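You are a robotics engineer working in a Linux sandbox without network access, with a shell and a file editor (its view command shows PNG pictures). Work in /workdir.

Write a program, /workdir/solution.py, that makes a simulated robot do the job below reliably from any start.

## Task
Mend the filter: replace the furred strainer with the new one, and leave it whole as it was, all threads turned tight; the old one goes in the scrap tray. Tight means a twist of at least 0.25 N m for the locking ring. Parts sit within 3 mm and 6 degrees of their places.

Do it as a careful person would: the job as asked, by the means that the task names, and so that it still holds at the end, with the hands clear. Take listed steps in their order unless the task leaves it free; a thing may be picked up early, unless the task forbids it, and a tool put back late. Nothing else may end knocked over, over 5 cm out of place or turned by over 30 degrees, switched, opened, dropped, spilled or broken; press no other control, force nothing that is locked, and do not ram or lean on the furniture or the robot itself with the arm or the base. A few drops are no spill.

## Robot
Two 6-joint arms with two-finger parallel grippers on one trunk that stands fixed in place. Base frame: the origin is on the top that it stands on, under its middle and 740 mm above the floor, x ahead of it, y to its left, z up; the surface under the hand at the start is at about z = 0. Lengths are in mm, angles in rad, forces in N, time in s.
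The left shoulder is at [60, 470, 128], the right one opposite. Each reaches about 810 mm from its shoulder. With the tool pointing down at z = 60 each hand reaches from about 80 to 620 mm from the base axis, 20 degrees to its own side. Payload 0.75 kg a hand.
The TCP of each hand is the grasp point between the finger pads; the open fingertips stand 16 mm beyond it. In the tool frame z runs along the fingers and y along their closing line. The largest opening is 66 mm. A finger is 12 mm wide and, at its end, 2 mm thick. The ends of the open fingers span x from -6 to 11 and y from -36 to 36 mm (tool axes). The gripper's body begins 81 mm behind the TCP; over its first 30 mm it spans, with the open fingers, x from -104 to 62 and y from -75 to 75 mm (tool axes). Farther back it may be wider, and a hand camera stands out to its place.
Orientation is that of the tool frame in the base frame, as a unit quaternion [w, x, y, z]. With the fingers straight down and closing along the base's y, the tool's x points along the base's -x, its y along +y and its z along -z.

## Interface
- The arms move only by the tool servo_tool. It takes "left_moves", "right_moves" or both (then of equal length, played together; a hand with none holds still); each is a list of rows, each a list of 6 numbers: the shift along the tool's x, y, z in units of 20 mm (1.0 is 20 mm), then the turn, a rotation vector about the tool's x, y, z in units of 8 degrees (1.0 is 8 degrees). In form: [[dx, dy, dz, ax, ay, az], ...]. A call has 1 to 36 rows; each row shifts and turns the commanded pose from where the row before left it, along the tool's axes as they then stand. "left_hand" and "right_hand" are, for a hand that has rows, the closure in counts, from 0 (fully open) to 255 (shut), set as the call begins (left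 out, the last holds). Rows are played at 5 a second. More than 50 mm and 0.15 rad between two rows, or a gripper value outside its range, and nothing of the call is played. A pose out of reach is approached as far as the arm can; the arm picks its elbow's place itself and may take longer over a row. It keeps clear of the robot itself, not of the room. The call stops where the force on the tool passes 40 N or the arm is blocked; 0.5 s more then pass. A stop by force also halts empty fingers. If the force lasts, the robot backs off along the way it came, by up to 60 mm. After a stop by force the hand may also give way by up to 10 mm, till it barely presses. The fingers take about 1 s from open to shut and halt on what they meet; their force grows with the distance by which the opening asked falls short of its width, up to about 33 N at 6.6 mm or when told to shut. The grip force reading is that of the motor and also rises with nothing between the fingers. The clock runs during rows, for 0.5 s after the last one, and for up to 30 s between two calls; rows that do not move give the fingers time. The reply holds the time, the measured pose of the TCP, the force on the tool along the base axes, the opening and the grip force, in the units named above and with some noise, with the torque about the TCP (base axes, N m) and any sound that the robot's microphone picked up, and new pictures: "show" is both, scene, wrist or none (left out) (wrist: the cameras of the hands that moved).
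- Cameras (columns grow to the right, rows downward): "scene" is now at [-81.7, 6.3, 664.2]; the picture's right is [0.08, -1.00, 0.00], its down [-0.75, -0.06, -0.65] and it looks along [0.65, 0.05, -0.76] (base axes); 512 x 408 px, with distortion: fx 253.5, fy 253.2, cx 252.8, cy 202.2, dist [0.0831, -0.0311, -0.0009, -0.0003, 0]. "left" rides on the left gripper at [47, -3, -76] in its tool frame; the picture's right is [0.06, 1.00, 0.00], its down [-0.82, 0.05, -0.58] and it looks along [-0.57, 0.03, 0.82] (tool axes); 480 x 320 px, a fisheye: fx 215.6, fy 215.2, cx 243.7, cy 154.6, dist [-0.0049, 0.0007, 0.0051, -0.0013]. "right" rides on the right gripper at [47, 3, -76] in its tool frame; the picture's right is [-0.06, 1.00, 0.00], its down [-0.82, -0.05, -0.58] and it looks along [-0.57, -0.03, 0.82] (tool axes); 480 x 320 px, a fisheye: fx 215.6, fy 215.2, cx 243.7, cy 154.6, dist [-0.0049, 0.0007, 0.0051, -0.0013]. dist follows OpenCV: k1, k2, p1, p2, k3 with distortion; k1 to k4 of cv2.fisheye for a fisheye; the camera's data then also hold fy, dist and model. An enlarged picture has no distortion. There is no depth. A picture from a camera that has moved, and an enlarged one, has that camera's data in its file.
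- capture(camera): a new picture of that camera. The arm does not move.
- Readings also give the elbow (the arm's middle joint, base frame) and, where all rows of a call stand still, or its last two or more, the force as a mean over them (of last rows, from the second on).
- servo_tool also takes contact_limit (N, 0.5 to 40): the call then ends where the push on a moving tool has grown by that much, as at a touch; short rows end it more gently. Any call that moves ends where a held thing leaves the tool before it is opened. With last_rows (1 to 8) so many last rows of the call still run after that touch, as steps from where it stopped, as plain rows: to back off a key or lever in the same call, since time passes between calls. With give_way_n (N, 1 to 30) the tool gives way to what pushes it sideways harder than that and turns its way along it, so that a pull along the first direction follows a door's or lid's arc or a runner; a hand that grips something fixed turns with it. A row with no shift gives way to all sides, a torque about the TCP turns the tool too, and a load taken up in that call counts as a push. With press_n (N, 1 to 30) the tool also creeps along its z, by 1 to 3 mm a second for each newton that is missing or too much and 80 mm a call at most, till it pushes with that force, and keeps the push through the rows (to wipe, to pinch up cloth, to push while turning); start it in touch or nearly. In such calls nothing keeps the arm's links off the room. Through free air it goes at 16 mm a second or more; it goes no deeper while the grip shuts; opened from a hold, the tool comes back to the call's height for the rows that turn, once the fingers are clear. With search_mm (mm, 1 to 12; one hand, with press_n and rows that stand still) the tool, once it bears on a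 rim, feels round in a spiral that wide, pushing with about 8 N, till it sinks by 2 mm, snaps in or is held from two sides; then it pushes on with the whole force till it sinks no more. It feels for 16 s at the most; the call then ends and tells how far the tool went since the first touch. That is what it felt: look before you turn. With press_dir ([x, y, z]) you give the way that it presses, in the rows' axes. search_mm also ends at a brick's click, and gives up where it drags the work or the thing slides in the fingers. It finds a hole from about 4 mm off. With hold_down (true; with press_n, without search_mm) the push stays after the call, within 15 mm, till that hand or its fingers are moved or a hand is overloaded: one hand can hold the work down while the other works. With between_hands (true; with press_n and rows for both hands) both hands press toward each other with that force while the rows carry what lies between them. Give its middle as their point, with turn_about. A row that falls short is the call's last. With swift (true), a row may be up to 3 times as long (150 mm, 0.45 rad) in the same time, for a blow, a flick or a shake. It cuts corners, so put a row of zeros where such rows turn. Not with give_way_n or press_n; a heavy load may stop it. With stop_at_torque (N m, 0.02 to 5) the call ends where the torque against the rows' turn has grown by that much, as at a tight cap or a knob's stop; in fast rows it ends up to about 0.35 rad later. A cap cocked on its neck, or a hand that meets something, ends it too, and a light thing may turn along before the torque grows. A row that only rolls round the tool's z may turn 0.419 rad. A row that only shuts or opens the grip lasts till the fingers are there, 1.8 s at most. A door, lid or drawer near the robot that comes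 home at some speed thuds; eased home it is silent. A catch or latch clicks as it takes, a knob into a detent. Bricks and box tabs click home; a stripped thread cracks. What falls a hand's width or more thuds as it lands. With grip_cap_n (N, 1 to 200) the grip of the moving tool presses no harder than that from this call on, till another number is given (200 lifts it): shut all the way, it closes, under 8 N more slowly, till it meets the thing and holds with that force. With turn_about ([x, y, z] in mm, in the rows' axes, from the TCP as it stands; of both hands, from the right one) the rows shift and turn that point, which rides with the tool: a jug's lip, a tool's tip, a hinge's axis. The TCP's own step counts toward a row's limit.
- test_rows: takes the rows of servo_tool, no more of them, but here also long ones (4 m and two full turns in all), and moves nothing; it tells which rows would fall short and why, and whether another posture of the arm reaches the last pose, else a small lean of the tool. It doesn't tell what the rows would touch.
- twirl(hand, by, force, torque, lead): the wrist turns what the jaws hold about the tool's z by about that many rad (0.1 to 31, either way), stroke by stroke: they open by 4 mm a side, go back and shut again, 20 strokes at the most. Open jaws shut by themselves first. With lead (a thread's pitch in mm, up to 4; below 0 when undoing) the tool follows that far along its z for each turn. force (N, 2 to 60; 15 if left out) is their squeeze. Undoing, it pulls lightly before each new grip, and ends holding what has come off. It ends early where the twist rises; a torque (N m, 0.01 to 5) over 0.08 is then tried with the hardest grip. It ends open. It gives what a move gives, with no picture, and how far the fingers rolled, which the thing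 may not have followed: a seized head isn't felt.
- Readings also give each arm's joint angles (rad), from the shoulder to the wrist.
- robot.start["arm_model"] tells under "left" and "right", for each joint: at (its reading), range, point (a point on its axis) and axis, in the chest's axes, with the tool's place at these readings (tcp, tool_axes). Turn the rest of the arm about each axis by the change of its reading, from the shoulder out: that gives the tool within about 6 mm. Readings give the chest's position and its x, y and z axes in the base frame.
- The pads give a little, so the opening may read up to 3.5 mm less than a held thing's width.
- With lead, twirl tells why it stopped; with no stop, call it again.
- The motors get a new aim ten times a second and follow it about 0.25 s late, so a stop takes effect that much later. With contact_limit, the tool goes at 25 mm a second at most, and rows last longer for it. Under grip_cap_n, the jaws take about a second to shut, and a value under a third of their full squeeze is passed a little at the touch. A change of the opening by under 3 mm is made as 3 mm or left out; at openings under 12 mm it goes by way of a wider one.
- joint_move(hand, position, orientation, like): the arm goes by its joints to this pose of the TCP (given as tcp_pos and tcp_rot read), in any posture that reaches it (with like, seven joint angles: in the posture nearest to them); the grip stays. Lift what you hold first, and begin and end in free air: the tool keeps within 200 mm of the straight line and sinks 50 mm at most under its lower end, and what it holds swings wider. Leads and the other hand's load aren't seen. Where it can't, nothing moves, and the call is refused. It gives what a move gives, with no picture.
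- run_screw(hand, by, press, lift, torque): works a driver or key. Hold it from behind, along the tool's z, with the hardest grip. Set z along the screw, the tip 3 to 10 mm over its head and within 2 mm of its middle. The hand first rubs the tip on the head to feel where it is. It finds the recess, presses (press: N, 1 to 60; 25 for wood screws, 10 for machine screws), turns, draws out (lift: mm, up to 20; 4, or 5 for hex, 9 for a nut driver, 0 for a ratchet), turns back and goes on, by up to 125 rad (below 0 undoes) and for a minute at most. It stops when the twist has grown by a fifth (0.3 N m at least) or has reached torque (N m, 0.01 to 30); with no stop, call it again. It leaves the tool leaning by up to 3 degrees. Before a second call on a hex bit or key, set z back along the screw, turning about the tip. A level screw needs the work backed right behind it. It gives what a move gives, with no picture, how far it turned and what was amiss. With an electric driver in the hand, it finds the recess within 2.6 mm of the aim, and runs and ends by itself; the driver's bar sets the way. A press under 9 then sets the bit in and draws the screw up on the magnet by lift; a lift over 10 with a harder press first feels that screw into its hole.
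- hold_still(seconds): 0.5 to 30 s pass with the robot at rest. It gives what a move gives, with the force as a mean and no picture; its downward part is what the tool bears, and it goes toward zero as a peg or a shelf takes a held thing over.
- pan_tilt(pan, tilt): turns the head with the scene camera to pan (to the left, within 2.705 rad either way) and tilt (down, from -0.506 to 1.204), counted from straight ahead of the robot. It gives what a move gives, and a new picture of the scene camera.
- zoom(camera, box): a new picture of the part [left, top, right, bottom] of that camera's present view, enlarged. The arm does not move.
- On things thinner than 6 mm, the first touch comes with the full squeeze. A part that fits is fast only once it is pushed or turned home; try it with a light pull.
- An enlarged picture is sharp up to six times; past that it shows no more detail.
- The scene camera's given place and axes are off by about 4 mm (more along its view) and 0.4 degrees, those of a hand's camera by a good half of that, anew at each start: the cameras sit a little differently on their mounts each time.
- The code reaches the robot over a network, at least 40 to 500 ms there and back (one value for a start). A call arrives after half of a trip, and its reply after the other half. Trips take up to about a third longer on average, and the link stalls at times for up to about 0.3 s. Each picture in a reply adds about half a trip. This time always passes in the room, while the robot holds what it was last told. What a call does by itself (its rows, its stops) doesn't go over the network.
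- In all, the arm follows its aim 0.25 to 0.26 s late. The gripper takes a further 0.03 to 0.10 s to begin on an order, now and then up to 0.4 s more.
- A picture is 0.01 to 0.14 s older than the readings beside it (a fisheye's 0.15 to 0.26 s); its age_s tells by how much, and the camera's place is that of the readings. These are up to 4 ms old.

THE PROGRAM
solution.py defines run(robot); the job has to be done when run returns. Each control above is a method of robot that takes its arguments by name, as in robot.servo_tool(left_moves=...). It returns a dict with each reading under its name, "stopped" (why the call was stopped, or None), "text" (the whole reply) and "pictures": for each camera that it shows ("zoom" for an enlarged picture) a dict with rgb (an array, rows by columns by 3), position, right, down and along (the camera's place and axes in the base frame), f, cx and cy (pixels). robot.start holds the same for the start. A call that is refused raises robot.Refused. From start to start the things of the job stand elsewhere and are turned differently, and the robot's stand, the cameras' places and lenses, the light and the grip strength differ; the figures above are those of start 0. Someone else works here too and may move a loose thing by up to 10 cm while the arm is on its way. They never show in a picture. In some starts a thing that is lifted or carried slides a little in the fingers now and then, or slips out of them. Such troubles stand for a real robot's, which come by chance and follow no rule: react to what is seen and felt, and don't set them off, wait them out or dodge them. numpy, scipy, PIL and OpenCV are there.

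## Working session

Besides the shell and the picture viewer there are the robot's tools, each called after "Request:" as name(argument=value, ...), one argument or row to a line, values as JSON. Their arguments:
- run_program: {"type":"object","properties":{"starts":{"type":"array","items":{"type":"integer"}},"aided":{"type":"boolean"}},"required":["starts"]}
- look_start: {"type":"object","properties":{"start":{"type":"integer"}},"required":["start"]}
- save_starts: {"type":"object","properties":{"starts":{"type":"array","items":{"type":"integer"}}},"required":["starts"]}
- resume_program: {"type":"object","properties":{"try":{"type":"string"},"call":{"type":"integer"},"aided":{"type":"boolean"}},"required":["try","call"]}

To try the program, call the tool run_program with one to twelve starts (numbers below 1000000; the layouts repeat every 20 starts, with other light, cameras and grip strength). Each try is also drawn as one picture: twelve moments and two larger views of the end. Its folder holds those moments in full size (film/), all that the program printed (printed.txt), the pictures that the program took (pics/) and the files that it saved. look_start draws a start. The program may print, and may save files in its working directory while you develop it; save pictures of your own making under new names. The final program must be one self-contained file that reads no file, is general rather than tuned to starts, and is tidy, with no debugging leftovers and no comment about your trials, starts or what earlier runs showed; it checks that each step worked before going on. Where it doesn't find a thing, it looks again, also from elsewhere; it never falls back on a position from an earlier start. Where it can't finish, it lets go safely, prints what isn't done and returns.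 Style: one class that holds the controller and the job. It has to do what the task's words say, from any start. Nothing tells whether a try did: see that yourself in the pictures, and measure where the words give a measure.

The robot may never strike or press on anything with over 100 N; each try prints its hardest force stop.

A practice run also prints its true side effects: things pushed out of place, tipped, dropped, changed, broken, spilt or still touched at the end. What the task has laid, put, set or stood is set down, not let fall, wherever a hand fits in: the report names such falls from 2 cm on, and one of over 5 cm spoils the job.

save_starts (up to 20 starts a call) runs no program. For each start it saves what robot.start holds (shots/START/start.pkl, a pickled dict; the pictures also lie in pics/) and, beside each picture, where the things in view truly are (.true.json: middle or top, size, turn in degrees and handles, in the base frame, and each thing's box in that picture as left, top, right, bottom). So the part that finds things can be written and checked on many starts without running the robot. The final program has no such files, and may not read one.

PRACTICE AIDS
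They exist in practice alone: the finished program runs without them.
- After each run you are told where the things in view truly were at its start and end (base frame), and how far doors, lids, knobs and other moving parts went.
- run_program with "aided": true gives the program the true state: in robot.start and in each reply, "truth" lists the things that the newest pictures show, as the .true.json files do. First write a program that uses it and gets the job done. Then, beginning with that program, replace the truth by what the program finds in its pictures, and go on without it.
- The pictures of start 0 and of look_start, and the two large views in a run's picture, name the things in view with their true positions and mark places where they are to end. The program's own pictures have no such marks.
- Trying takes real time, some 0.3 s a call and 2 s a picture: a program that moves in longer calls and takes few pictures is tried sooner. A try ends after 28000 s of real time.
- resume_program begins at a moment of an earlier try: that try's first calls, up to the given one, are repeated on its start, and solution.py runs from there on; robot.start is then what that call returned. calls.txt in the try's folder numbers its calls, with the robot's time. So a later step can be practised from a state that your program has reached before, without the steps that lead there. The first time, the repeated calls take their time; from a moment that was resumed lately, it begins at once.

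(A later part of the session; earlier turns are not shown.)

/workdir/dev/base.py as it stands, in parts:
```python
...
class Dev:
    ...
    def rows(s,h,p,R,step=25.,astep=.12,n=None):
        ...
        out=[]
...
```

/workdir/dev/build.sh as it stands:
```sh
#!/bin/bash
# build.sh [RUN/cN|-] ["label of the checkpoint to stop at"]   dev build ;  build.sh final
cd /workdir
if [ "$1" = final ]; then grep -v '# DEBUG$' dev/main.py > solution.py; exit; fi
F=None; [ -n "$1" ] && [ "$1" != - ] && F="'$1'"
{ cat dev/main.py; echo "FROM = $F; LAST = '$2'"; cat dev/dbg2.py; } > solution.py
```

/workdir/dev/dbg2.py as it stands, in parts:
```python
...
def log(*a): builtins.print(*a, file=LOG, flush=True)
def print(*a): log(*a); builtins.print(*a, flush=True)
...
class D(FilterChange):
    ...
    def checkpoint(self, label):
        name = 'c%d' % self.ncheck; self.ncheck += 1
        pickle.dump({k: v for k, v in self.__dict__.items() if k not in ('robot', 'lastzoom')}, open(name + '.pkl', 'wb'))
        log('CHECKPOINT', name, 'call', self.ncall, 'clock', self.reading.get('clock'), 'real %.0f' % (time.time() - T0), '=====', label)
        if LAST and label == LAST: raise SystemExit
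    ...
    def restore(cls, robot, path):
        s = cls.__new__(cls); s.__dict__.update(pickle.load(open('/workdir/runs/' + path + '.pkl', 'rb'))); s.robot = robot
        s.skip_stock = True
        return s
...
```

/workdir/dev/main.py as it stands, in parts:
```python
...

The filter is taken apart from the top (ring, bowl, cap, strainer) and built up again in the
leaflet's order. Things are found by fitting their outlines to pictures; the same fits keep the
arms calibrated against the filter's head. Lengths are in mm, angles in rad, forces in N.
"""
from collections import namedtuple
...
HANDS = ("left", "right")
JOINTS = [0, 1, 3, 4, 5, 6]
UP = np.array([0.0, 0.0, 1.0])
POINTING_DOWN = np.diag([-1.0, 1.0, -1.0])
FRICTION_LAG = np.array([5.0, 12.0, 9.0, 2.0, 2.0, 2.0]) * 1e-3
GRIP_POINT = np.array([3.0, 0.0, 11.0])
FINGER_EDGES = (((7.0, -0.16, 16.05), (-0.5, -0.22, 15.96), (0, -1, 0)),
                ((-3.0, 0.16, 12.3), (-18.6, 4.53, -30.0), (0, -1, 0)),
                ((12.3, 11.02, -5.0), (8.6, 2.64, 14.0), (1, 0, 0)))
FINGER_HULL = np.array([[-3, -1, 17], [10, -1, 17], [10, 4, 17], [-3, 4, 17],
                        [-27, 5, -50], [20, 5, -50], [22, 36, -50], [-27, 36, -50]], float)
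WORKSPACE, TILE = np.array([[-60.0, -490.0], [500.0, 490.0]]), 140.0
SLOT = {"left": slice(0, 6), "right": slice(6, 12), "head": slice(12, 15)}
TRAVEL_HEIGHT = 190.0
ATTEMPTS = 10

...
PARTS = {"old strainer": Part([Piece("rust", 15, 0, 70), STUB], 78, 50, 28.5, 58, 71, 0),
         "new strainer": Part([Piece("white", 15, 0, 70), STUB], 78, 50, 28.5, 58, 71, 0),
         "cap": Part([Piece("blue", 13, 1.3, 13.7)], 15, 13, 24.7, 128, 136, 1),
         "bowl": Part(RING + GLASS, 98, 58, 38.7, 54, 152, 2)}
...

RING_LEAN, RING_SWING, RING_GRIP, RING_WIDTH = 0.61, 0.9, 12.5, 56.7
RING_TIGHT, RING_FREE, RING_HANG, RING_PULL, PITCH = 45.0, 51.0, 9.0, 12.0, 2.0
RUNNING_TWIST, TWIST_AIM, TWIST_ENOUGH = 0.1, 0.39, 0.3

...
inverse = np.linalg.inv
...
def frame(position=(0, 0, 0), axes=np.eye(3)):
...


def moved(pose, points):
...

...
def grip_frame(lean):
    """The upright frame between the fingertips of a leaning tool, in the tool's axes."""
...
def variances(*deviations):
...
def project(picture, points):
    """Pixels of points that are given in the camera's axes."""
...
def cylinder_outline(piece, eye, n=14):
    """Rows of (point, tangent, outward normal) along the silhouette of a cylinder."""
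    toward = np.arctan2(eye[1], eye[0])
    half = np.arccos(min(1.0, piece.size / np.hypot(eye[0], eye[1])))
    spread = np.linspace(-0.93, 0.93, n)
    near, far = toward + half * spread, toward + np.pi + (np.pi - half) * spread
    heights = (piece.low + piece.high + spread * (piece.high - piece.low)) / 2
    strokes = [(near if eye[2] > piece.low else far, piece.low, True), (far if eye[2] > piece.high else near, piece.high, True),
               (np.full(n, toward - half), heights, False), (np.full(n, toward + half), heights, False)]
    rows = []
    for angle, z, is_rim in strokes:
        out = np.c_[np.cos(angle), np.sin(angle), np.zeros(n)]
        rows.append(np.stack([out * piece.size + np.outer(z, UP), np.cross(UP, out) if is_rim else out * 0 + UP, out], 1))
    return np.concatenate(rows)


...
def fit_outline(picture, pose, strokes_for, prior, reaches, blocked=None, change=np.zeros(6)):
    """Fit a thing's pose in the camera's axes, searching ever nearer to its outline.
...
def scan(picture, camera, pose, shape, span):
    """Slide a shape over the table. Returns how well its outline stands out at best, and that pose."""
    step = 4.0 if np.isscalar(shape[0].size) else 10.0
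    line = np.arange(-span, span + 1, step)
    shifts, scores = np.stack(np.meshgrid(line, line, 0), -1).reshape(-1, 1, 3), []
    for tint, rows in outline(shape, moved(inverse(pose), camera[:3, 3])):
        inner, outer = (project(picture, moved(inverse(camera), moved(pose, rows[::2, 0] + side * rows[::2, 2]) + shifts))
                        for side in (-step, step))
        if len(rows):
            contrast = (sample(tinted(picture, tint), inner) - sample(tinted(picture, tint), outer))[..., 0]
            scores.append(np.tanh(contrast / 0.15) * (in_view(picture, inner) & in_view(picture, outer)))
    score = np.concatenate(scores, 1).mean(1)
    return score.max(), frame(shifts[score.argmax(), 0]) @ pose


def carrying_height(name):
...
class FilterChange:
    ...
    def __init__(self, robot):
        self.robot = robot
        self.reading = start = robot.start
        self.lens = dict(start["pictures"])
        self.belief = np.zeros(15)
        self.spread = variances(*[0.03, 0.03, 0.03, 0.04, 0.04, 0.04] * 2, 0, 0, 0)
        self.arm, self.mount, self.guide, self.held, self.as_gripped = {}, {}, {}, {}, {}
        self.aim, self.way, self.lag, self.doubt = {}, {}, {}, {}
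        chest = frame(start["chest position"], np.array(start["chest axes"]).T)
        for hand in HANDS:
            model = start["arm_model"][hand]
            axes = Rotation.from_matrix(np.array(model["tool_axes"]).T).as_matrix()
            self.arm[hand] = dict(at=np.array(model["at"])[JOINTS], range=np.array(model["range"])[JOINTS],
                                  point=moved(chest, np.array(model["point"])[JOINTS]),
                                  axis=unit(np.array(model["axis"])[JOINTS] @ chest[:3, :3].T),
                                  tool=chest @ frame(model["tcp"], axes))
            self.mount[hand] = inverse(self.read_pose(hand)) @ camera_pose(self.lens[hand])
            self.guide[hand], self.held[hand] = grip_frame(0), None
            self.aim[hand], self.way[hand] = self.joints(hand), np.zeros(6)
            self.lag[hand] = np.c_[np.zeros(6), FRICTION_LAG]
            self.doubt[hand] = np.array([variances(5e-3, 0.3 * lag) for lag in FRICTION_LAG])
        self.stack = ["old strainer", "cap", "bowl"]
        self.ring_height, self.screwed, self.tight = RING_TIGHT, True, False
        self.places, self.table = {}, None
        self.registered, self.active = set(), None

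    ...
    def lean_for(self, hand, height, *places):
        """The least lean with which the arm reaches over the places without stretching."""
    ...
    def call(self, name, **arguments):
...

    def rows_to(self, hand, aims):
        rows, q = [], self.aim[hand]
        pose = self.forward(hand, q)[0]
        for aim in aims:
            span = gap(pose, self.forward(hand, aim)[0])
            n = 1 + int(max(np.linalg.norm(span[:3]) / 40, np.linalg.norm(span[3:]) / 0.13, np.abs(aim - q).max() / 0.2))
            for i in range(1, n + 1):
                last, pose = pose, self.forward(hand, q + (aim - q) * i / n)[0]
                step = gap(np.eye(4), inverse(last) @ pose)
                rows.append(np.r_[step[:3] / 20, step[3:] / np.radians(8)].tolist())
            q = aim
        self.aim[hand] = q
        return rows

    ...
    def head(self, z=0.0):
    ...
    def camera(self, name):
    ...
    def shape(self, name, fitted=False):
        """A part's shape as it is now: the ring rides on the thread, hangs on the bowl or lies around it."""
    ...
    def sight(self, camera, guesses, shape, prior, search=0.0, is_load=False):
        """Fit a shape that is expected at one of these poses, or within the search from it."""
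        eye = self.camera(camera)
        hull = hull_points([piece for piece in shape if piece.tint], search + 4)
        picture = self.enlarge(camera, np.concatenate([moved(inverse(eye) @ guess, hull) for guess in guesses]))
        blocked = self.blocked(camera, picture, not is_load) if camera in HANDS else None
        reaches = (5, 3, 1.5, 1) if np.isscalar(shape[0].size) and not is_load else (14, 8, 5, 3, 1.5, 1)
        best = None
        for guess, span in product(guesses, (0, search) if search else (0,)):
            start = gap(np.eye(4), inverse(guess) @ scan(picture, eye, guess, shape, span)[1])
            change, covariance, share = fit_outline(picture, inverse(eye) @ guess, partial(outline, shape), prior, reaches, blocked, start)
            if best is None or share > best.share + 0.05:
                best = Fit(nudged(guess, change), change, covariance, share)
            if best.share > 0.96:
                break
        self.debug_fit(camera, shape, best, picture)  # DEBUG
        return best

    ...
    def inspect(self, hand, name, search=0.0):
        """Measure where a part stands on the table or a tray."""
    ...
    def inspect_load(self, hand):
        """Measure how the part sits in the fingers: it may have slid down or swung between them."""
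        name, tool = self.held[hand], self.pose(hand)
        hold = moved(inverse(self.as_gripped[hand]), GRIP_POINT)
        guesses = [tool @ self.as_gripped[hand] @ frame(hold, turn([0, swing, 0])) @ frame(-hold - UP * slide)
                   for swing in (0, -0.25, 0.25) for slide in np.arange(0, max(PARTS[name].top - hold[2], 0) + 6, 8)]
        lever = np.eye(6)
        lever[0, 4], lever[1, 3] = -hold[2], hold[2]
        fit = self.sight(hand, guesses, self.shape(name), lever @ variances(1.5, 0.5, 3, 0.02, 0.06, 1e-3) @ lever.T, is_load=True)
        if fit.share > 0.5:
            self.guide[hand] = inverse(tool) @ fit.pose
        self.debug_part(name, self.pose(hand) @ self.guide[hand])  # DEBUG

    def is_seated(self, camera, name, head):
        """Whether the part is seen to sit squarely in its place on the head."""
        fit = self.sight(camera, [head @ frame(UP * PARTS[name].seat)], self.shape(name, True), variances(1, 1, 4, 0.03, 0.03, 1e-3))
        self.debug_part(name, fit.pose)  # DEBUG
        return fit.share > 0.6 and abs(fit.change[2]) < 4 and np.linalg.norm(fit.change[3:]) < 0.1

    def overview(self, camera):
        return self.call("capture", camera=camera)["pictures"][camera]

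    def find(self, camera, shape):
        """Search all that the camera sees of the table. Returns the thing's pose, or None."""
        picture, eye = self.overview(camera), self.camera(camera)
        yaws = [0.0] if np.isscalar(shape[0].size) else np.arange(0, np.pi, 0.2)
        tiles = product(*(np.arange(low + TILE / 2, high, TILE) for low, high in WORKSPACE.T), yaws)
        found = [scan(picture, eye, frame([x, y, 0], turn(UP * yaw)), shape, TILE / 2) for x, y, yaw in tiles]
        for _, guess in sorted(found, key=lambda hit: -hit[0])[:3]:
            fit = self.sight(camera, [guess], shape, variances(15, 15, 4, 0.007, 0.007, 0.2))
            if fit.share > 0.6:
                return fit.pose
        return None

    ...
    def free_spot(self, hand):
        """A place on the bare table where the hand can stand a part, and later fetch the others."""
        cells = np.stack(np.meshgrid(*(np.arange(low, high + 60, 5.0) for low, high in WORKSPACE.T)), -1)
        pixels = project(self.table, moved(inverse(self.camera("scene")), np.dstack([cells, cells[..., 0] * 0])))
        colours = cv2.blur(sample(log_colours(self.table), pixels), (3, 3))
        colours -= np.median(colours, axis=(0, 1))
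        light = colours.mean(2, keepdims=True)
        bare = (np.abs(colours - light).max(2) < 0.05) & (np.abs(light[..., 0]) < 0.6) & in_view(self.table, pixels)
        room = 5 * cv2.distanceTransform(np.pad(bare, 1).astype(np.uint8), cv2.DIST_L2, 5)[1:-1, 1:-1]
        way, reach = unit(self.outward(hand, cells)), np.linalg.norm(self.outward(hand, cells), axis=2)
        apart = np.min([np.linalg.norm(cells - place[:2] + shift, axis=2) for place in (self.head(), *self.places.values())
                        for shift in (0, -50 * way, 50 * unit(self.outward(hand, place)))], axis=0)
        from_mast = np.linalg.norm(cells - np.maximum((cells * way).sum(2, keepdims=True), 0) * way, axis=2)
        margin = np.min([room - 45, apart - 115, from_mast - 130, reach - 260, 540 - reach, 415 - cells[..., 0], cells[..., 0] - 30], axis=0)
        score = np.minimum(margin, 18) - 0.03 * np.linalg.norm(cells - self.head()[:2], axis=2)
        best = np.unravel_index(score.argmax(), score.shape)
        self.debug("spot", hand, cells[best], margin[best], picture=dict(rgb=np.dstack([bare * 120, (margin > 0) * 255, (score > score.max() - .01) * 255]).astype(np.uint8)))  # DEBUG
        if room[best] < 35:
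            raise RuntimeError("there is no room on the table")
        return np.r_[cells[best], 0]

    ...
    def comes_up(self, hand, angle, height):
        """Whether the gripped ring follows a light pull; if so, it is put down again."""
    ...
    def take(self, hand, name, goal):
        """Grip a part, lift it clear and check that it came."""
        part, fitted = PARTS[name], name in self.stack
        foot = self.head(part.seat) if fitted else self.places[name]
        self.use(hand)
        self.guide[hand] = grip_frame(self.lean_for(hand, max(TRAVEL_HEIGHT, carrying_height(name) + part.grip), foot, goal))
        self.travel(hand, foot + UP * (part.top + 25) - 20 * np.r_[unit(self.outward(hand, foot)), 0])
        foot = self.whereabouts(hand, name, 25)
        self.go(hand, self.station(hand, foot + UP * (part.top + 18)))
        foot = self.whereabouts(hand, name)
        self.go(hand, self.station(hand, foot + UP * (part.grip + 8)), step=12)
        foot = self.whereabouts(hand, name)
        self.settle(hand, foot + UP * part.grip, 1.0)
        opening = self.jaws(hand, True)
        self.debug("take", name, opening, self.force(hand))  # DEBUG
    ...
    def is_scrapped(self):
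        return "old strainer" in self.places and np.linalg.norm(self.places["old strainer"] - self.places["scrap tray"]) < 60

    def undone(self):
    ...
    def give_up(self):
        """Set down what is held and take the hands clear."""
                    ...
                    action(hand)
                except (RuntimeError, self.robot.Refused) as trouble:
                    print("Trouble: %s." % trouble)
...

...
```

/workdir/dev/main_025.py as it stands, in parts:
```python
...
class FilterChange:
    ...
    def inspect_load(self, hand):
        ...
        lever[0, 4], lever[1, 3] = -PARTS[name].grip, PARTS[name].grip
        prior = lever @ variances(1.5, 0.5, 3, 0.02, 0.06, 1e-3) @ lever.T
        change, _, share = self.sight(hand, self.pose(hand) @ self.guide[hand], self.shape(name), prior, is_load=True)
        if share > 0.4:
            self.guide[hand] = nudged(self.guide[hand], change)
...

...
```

Request:
resume_program(
  try="036_start6",
  call=115,
  aided=true,
)

```text
start 6: the program ran to its end; ended at 968 s after 549 calls; force stops 0; side effects: none; picture: runs/040_start6/film.png
truly, at the start (base frame, mm): inlet filter head middle [272.0, -14.0, 36.0], turned -104.0 degrees; new strainer middle [252.0, 274.0, 43.0], turned -99.0 degrees; centring cap middle [272.0, -14.0, 136.0], turned -104.0 degrees; filter bowl middle [272.0, -14.0, 103.0], turned -104.0 degrees; locking ring middle [272.0, -14.0, 54.0], turned -104.0 degrees; furred strainer middle [272.0, -14.0, 97.0], turned -104.0 degrees; scrap top [337.0, -236.0, 4.0], turned -90.0 degrees; scrap tray middle [337.0, -236.0, 13.0], turned -90.0 degrees; cartridge tray middle [320.0, 319.0, 7.0], turned -99.0 degrees; filter leaflet middle [610.0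, 48.0, 133.0], turned -90.0 degrees
truly, at the end (base frame, mm): inlet filter head middle [261.0, -30.0, 36.0], turned -107.0 degrees; new strainer middle [252.0, 274.0, 43.0], turned -99.0 degrees; centring cap middle [261.0, -31.0, 136.0], turned -102.0 degrees; filter bowl middle [261.0, -30.0, 103.0], turned 30.0 degrees; locking ring middle [261.0, -30.0, 61.0], turned -14.0 degrees; furred strainer middle [261.0, -30.0, 97.0], turned -101.0 degrees; scrap top [337.0, -236.0, 4.0], turned -90.0 degrees; cartridge tray middle [320.0, 319.0, 7.0], turned -99.0 degrees; scrap tray middle [337.0, -236.0, 13.0], turned -90.0 degrees; filter leaflet middle [610.0, 48.0, 133.0], turned -90.0 degrees
0 51.0/-29.0/h-104.0 ['8.8/-3N'] 51.0/-29.0/h-104.0 | 3:-2N 6:-9N 14:-2N 21:-3N
1 51.0/-41.0/h-104.0 ['3.7/-2N', '11.9/-3N'] 51.0/61.0/h-104.0 | 1:-0N 6:-11N 14:-2N 22:-2N
2 51.0/54.0/h-104.0 ['9.9/-2N'] 51.0/54.0/h-105.0 | 3:-2N 8:-3N 15:-3N 21:-2N
3 51.0/56.0/h-105.0 ['0.1/-6N', '10.4/-2N'] 51.0/147.0/h-105.0 | 1:-0N 6:-11N 13:-3N 20:-4N
4 51.0/144.0/h-105.0 ['11.4/-3N'] 51.0/142.0/h-105.0 | 5:-5N 9:-3N 15:-3N 22:-3N
5 51.0/142.0/h-105.0 ['11.2/-3N'] 51.0/140.0/h-105.0 | 3:-3N 6:-3N 14:-3N 22:-3N
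6 51.0/151.0/h-105.0 ['12.0/-2N'] 51.0/152.0/h-106.0 | 2:-1N 10:-2N 16:-3N 22:-3N
7 51.0/152.0/h-106.0 ['14.0/-2N'] 51.0/140.0/h-107.0 | 3:-3N 6:-10N 15:-4N 22:-3N
8 51.0/140.0/h-107.0 ['7.0/-3N'] 51.0/144.0/h-107.0 | 3:-3N 6:-4N 15:-4N 21:-3N
9 51.0/144.0/h-107.0 ['3.4/-4N', '14.2/-3N'] 51.0/-114.0/h-107.0 | 2:-3N 6:-10N 15:-3N 22:-3N
10 51.0/-124.0/h-107.0 ['9.4/-3N'] 51.0/-123.0/h-107.0 | 4:-3N 7:-4N 16:-3N 23:-4N
11 51.0/-131.0/h-107.0 ['9.0/-1N'] 51.0/-131.0/h-107.0 | 5:-4N 6:-4N 16:-3N 23:-2N
12 51.0/-134.0/h-107.0 ['11.9/-3N'] 51.0/-134.0/h-107.0 | 4:-4N 6:-7N 16:-3N 21:-3N
13 51.0/-133.0/h-107.0 ['3.7/-3N', '13.7/-2N'] 51.0/-20.0/h-107.0 | 0:-2N 6:-5N 14:-3N 20:-3N
```

```bash
cd /workdir
cp dev/main.py dev/main_040.py; grep -H "load .* moved\|slipped\|left the tool\|Trouble" runs/0{28,29,30,31,32,33,34,35,36}_*/printed.txt | sed 's/runs\///; s/\/printed.txt//' | cut -c1-190
```

```text
029_start39:Trouble: the left arm was stopped: stopped in row 18 (left hand): the force on the tool passed its limit at 40 N (the readings are from after the stop); the commanded pose is now
029_start44:Trouble: the cap is not where it was.
029_start44:Trouble: the old strainer is not where it was.
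029_start44:Trouble: the old strainer is not to be seen.
029_start44:Trouble: the old strainer is not to be seen.
029_start44:Trouble: the old strainer is not to be seen.
029_start44:Trouble: the old strainer is not to be seen.
029_start44:Trouble: the old strainer is not to be seen.
029_start44:Trouble: the old strainer is not to be seen.
029_start44:Trouble: the old strainer is not to be seen.
029_start44:Trouble: the old strainer is not to be seen.
032_start44:Trouble: the filter is not where it was.
032_start44:Trouble: the bowl is stuck.
032_start44:Trouble: x.
032_start44:Trouble: x.
032_start44:Trouble: x.
032_start44:Trouble: x.
032_start44:Trouble: x.
032_start44:Trouble: x.
032_start45:Trouble: x.
032_start45:Trouble: x.
032_start45:Trouble: x.
032_start45:Trouble: x.
032_start45:Trouble: x.
032_start45:Trouble: x.
032_start46:Trouble: x.
032_start46:Trouble: x.
032_start46:Trouble: x.
032_start46:Trouble: x.
032_start46:Trouble: x.
032_start46:Trouble: x.
032_start47:Trouble: x.
032_start47:Trouble: x.
032_start47:Trouble: x.
032_start47:Trouble: x.
032_start47:Trouble: x.
032_start47:Trouble: x.
032_start48:Trouble: x.
032_start48:Trouble: x.
032_start48:Trouble: x.
032_start48:Trouble: x.
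032_start48:Trouble: x.
032_start48:Trouble: x.
032_start49:Trouble: x.
032_start49:Trouble: x.
032_start49:Trouble: x.
032_start49:Trouble: x.
032_start49:Trouble: the cap is not where it was.
032_start49:Trouble: x.
032_start49:Trouble: x.
034_start1:[131] STOPPED servo_tool stopped in row 6 (right hand): the held thing left the tool; the commanded pose is now the measured one
034_start1:[131] TEXT servo_tool ['stopped in row 6 (right hand): the held thing left the tool; the commanded pose is now the measured one']
034_start1:Trouble: the right arm was stopped: stopped in row 6 (right hand): the held thing left the tool; the commanded pose is now the measured one.
035_start50:[116] load bowl moved [ 1.71  0.54 10.05 -0.48 -2.82  0.17] hold [-1.63  0.04 65.01]
035_start53:[296] load bowl moved [ 2.55 -0.11  7.02  0.05 -1.04 -0.02] hold [ 1.51  0.05 64.26]
035_start54:Trouble: the new strainer is not where it was.
035_start54:[310] load bowl moved [ 2.82  0.13  6.82 -0.15  0.78  0.05] hold [-0.82  0.05 66.11]
035_start56:[120] load bowl moved [ 4.55  0.04 12.32 -0.03 -1.32  0.01] hold [ 3.22 -0.   72.14]
035_start58:[292] load bowl moved [ 3.81 -0.1   5.79  0.2  -0.01 -0.07] hold [-0.48 -0.14 65.42]
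035_start59:Trouble: the bowl is stuck.
```

```bash
cd /workdir && python3 - <<'EOF'
import glob,re
for f in sorted(glob.glob('runs/02[89]_*/log.txt')+glob.glob('runs/03[0-6]_*/log.txt')):
    cur=None; out=[]; seq=[]
    def flush():
        if seq and (max(seq)-min(seq)>3.0): out.append('%s %s'%(cur,' '.join('%.0f'%x for x in seq)))
    for l in open(f):
        m=re.match(r'\[(\d+)\] take ([a-z ]+?) \d',l)
        if m: flush(); cur=m.group(2)+'@'+m.group(1); seq=[]
        m=re.match(r'\s+hold \[(.*)\]',l)
        if m: seq.append(float(m.group(1).split()[2]))
    flush()
    if out: print(f.split('/')[1], ' | '.join(out))
EOF
sed -n 112,135p runs/034_start1/log.txt | cut -c1-170; sed -n 126,133p runs/034_start1/calls.txt
```

```text
028_start10 new strainer@213 53 50 50 50
029_start38 bowl@286 60 57 59 62
029_start39 bowl@296 56 56 60 57
035_start51 bowl@119 59 58 61 58
035_start53 bowl@115 58 54 56 55
035_start55 bowl@305 57 58 60 56
035_start56 bowl@293 58 61 57 61
035_start58 bowl@112 58 57 54 55
[127] take bowl 38.8 [-0.4 -0.4 -0.5] 
[128] lift 3 [-0.53 -0.08  1.62] [ 0.4  0.4 -3. ] 
[129] lift 7 [-0.7   0.05  5.82] [ 0.  -0.5 -2.3] 
[130] lift 12 [-0.42  0.24 12.95] [ 0.4  0.  -2.7] 
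[131] STOPPED servo_tool stopped in row 6 (right hand): the held thing left the tool; the commanded pose is now the measured one
[131] TEXT servo_tool ['stopped in row 6 (right hand): the held thing left the tool; the commanded pose is now the measured one']
Trouble: the right arm was stopped: stopped in row 6 (right hand): the held thing left the tool; the commanded pose is now the measured one.
CHECKPOINT c3 call 131 clock 286.2 real 527 ===== stock
[141] sight scene blue [-2.86  2.26  2.69  0.26  0.08  7.87] [0.1  0.64 0.87 0.23 0.27 0.17] 0.97 n 1 dbg/141_27.jpg
      part filter [377.82 -12.92   2.69] tilt [0.25 0.11] err [ 1.98 -3.86  2.19] true tilt 0
[142] sight scene blue [-0.56  0.42 -1.67 -0.54 -0.08  0.  ] [0.25 0.91 1.03 1.46 1.2  0.06] 0.96 n 1 dbg/142_28.jpg
      part cap [378.05 -13.31 129.02] tilt [-0.27 -0.06] err [ 2.01 -4.32  0.52] true tilt 0
[143] sight scene dark [-0.32 -0.33 -0.71 -1.45 -0.02  0.  ] [0.2  0.77 1.06 0.42 0.18 0.06] 0.89 n 1 dbg/143_29.jpg
      part bowl [378.43 -13.09  55.98] tilt [-1.18 -0.15] err [ 1.42 -4.22  1.97] true tilt 0
[145] sight scene red [-1.43  6.27  1.61  0.87 -0.02  0.66] [0.2  0.78 1.02 0.22 0.29 0.17] 0.95 n 1 dbg/145_30.jpg
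      part scrap tray [ 323.64 -259.06    1.61] tilt [ 0.81 -0.33] err [ 1.81 -5.13  1.11] true tilt 0
[147] sight scene white [-4.84 -0.85  1.06 -0.   -0.01  0.33] [ 1.37  0.64  2.37  0.23  0.32 11.38] 1.0 n 1 dbg/147_31.jpg
      part new strainer [283.16 169.15   1.06] tilt [-0.01  0.  ] err [ 5.15 -1.84 -2.94] true tilt 0
STOCK ['old strainer', 'cap', 'bowl'] {'scrap tray': array([ 323.64, -259.06,    4.  ]), 'new strainer': array([283.16, 169.15,   2.  ])} {'left': None, 'right': None}
CHECKPOINT c4 call 147 clock 300.3 real 550 ===== remove bowl
[149] sight right blue [ 5.18 -0.12  1.19 -0.04 -0.15 -0.66] [0.12 0.12 0.33 0.13 0.12 0.16] 0.89 n 1 dbg/149_32.jpg
[149]   surprise 2.01 
      head [376.91  -8.52] yaw 99.0 err [0.91 0.48] -1.0 off [ -9.14   9.37  -4.79 -11.92  44.83   3.09]
[151] sight right blue [-1.54  1.58 -1.32  0.15  0.28  0.11] [0.12 0.12 0.32 0.13 0.12 0.13] 0.87 n 1 dbg/151_33.jpg
126 278.1 s servo_tool
127 280.1 s servo_tool
128 281.3 s servo_tool
129 282.5 s servo_tool
130 283.6 s servo_tool
131 286.2 s servo_tool
132 287.4 s servo_tool
133 288.5 s servo_tool
```

```bash
cd /workdir && dev/build.sh final && wc -l solution.py && awk 'length>120{print FILENAME": "FNR": "length}' solution.py; python3 -m pyflakes solution.py 2>&1 | head; python3 -m pycodestyle --max-line-length=120 solution.py 2>&1 | head -5; grep -n "table\b" solution.py | head -20
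```

```text
1079 solution.py
solution.py: 189: 128
solution.py: 194: 122
solution.py: 289: 122
solution.py: 422: 121
solution.py: 627: 139
solution.py: 696: 131
solution.py: 702: 133
solution.py: 744: 123
solution.py: 747: 141
solution.py: 902: 125
solution.py: 1032: 125
python3.13: No module named pyflakes
python3.13: No module named pycodestyle
284:    """Slide a shape over the table. Returns how well its outline stands out at best, and that pose."""
339:        self.places, self.table = {}, None
485:        """Go to the place from above, crossing the table no lower than the height."""
681:        """Measure where a part stands on the table or a tray."""
709:        """Search all that the camera sees of the table. Returns the thing's pose, or None."""
735:        """A place on the bare table where the hand can stand a part, and later fetch the others."""
737:        pixels = project(self.table, moved(inverse(self.camera("scene")), np.dstack([cells, cells[..., 0] * 0])))
738:        colours = cv2.blur(sample(log_colours(self.table), pixels), (3, 3))
741:        bare = (np.abs(colours - light).max(2) < 0.05) & (np.abs(light[..., 0]) < 0.6) & in_view(self.table, pixels)
751:            raise RuntimeError("there is no room on the table")
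966:        """Stand the held part on the table, or the old strainer in the scrap tray."""
1015:        self.lens["scene"] = self.table = self.call("pan_tilt", pan=0.0, tilt=1.0)["pictures"]["scene"]
```

```bash
cd /workdir && python3 - <<'EOF'
p='dev/main.py'; s=open(p).read()
def rep(a,b):
    global s
    assert s.count(a)==1,(s.count(a),a)
    s=s.replace(a,b)
rep('''The filter is taken apart from the top (ring, bowl, cap, strainer) and built up again in the
leaflet's order. Things are found by fitting their outlines to pictures; the same fits keep the
arms calibrated against the filter's head. Lengths are in mm, angles in rad, forces in N.
''','''The filter is taken apart from the top (ring, bowl, cap, strainer) and built up again in reverse.
Things are found by fitting their outlines to pictures; the same fits keep the arms calibrated
against the filter's head. Lengths are in mm, angles in rad, forces in N, twists in N m.
''')
rep('''JOINTS = [0, 1, 3, 4, 5, 6]
UP = np.array([0.0, 0.0, 1.0])
POINTING_DOWN = np.diag([-1.0, 1.0, -1.0])
FRICTION_LAG = np.array([5.0, 12.0, 9.0, 2.0, 2.0, 2.0]) * 1e-3
GRIP_POINT = np.array([3.0, 0.0, 11.0])
FINGER_EDGES''','''UP = np.array([0.0, 0.0, 1.0])
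POINTING_DOWN = np.diag([-1.0, 1.0, -1.0])

# The joints that move, and how far friction typically keeps each behind its aim.
JOINTS = [0, 1, 3, 4, 5, 6]
FRICTION_LAG = np.array([5.0, 12.0, 9.0, 2.0, 2.0, 2.0]) * 1e-3

# What is estimated along the way: each arm's joint offsets, and x, y and yaw of the filter's head.
SLOT = {"left": slice(0, 6), "right": slice(6, 12), "head": slice(12, 15)}

# A shut finger in the tool's axes: where it grips, its edges (from, to, outward) and its hull.
GRIP_POINT = np.array([3.0, 0.0, 11.0])
FINGER_EDGES''')
rep('''WORKSPACE, TILE = np.array([[-60.0, -490.0], [500.0, 490.0]]), 140.0
SLOT = {"left": slice(0, 6), "right": slice(6, 12), "head": slice(12, 15)}
TRAVEL_HEIGHT''','''
WORKSPACE, TILE = np.array([[-60.0, -490.0], [500.0, 490.0]]), 140.0
TRAVEL_HEIGHT''')
rep('''RING_LEAN, RING_SWING, RING_GRIP, RING_WIDTH = 0.61, 0.9, 12.5, 56.7
RING_TIGHT, RING_FREE, RING_HANG, RING_PULL, PITCH = 45.0, 51.0, 9.0, 12.0, 2.0
RUNNING''','''# The bowl is in the way of a grip from above, so a leaning hand swings round the ring's axis.
RING_LEAN, RING_SWING, RING_GRIP, RING_WIDTH, RING_PULL = 0.61, 0.9, 12.5, 56.7, 12.0
# The ring's height when tight and when off its thread, and how far it hangs below a lifted bowl.
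RING_TIGHT, RING_FREE, RING_HANG, PITCH = 45.0, 51.0, 9.0, 2.0
RUNNING''')
rep('''    strokes = [(near if eye[2] > piece.low else far, piece.low, True), (far if eye[2] > piece.high else near, piece.high, True),
               (np.full(n, toward - half), heights, False), (np.full(n, toward + half), heights, False)]
''','''    strokes = [(near if eye[2] > piece.low else far, piece.low, True),
               (far if eye[2] > piece.high else near, piece.high, True),
               (np.full(n, toward - half), heights, False),
               (np.full(n, toward + half), heights, False)]
''')
rep('''        rows.append(np.stack([out * piece.size + np.outer(z, UP), np.cross(UP, out) if is_rim else out * 0 + UP, out], 1))
''','''        tangent = np.cross(UP, out) if is_rim else np.tile(UP, (n, 1))
        rows.append(np.stack([out * piece.size + np.outer(z, UP), tangent, out], 1))
''')
rep('''        inner, outer = (project(picture, moved(inverse(camera), moved(pose, rows[::2, 0] + side * rows[::2, 2]) + shifts))
                        for side in (-step, step))
        if len(rows):
''','''        if len(rows):
            sides = (moved(pose, rows[::2, 0] + side * rows[::2, 2]) + shifts for side in (-step, step))
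            inner, outer = (project(picture, moved(inverse(camera), points)) for points in sides)
''')
rep('''    def rows_to(self, hand, aims):
''','''    def rows_to(self, hand, aims):
        """The rows that lead the commanded pose through these joint angles."""
''')
rep('''            n = 1 + int(max(np.linalg.norm(span[:3]) / 40, np.linalg.norm(span[3:]) / 0.13, np.abs(aim - q).max() / 0.2))
''','''            shift, angle = np.linalg.norm(span[:3]), np.linalg.norm(span[3:])
            n = 1 + int(max(shift / 40, angle / 0.13, np.abs(aim - q).max() / 0.2))
''')
rep('''            change, covariance, share = fit_outline(picture, inverse(eye) @ guess, partial(outline, shape), prior, reaches, blocked, start)
''','''            change, covariance, share = fit_outline(picture, inverse(eye) @ guess, partial(outline, shape),
                                                    prior, reaches, blocked, start)
''')
rep('''        fit = self.sight(hand, guesses, self.shape(name), lever @ variances(1.5, 0.5, 3, 0.02, 0.06, 1e-3) @ lever.T, is_load=True)
''','''        prior = lever @ variances(1.5, 0.5, 3, 0.02, 0.06, 1e-3) @ lever.T
        fit = self.sight(hand, guesses, self.shape(name), prior, is_load=True)
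''')
rep('''        fit = self.sight(camera, [head @ frame(UP * PARTS[name].seat)], self.shape(name, True), variances(1, 1, 4, 0.03, 0.03, 1e-3))
''','''        seat = head @ frame(UP * PARTS[name].seat)
        fit = self.sight(camera, [seat], self.shape(name, fitted=True), variances(1, 1, 4, 0.03, 0.03, 1e-3))
''')
rep('''    def overview(self, camera):
        return self.call("capture", camera=camera)["pictures"][camera]

''','')
rep('''        picture, eye = self.overview(camera), self.camera(camera)
''','''        picture, eye = self.call("capture", camera=camera)["pictures"][camera], self.camera(camera)
''')
rep('''        apart = np.min([np.linalg.norm(cells - place[:2] + shift, axis=2) for place in (self.head(), *self.places.values())
''','''        apart = np.min([np.linalg.norm(cells - place[:2] + shift, axis=2)
                        for place in (self.head(), *self.places.values())
''')
rep('''        margin = np.min([room - 45, apart - 115, from_mast - 130, reach - 260, 540 - reach, 415 - cells[..., 0], cells[..., 0] - 30], axis=0)
''','''        margin = np.min([room - 45, apart - 115, from_mast - 130, reach - 260, 540 - reach,
                         cells[..., 0] - 30, 415 - cells[..., 0]], axis=0)
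''')
rep('''        self.guide[hand] = grip_frame(self.lean_for(hand, max(TRAVEL_HEIGHT, carrying_height(name) + part.grip), foot, goal))
''','''        highest = max(TRAVEL_HEIGHT, carrying_height(name) + part.grip)
        self.guide[hand] = grip_frame(self.lean_for(hand, highest, foot, goal))
''')
rep('''        return "old strainer" in self.places and np.linalg.norm(self.places["old strainer"] - self.places["scrap tray"]) < 60
''','''        place = self.places.get("old strainer")
        return place is not None and np.linalg.norm(place - self.places["scrap tray"]) < 60
''')
rep('''        self.robot = robot
        self.reading = start = robot.start
''','''        self.robot = robot
        self.troubles = (RuntimeError, ValueError, robot.Refused)
        self.reading = start = robot.start
''')
s=s.replace('except (RuntimeError, self.robot.Refused) as trouble:','except self.troubles as trouble:')
open(p,'w').write(s)
p='dev/dbg2.py'; s=open(p).read()
rep("if k not in ('robot', 'lastzoom')","if k not in ('robot', 'lastzoom', 'troubles', 'debug')")
rep("s.robot = robot\n","s.robot = robot; s.troubles = (RuntimeError, ValueError, robot.Refused)\n")
open(p,'w').write(s)
EOF
dev/build.sh final && awk 'length>120{print FILENAME": "FNR": "length}' solution.py; python3 -c "import ast;ast.parse(open('solution.py').read())"; dev/build.sh -
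```

```text
(no output)
```

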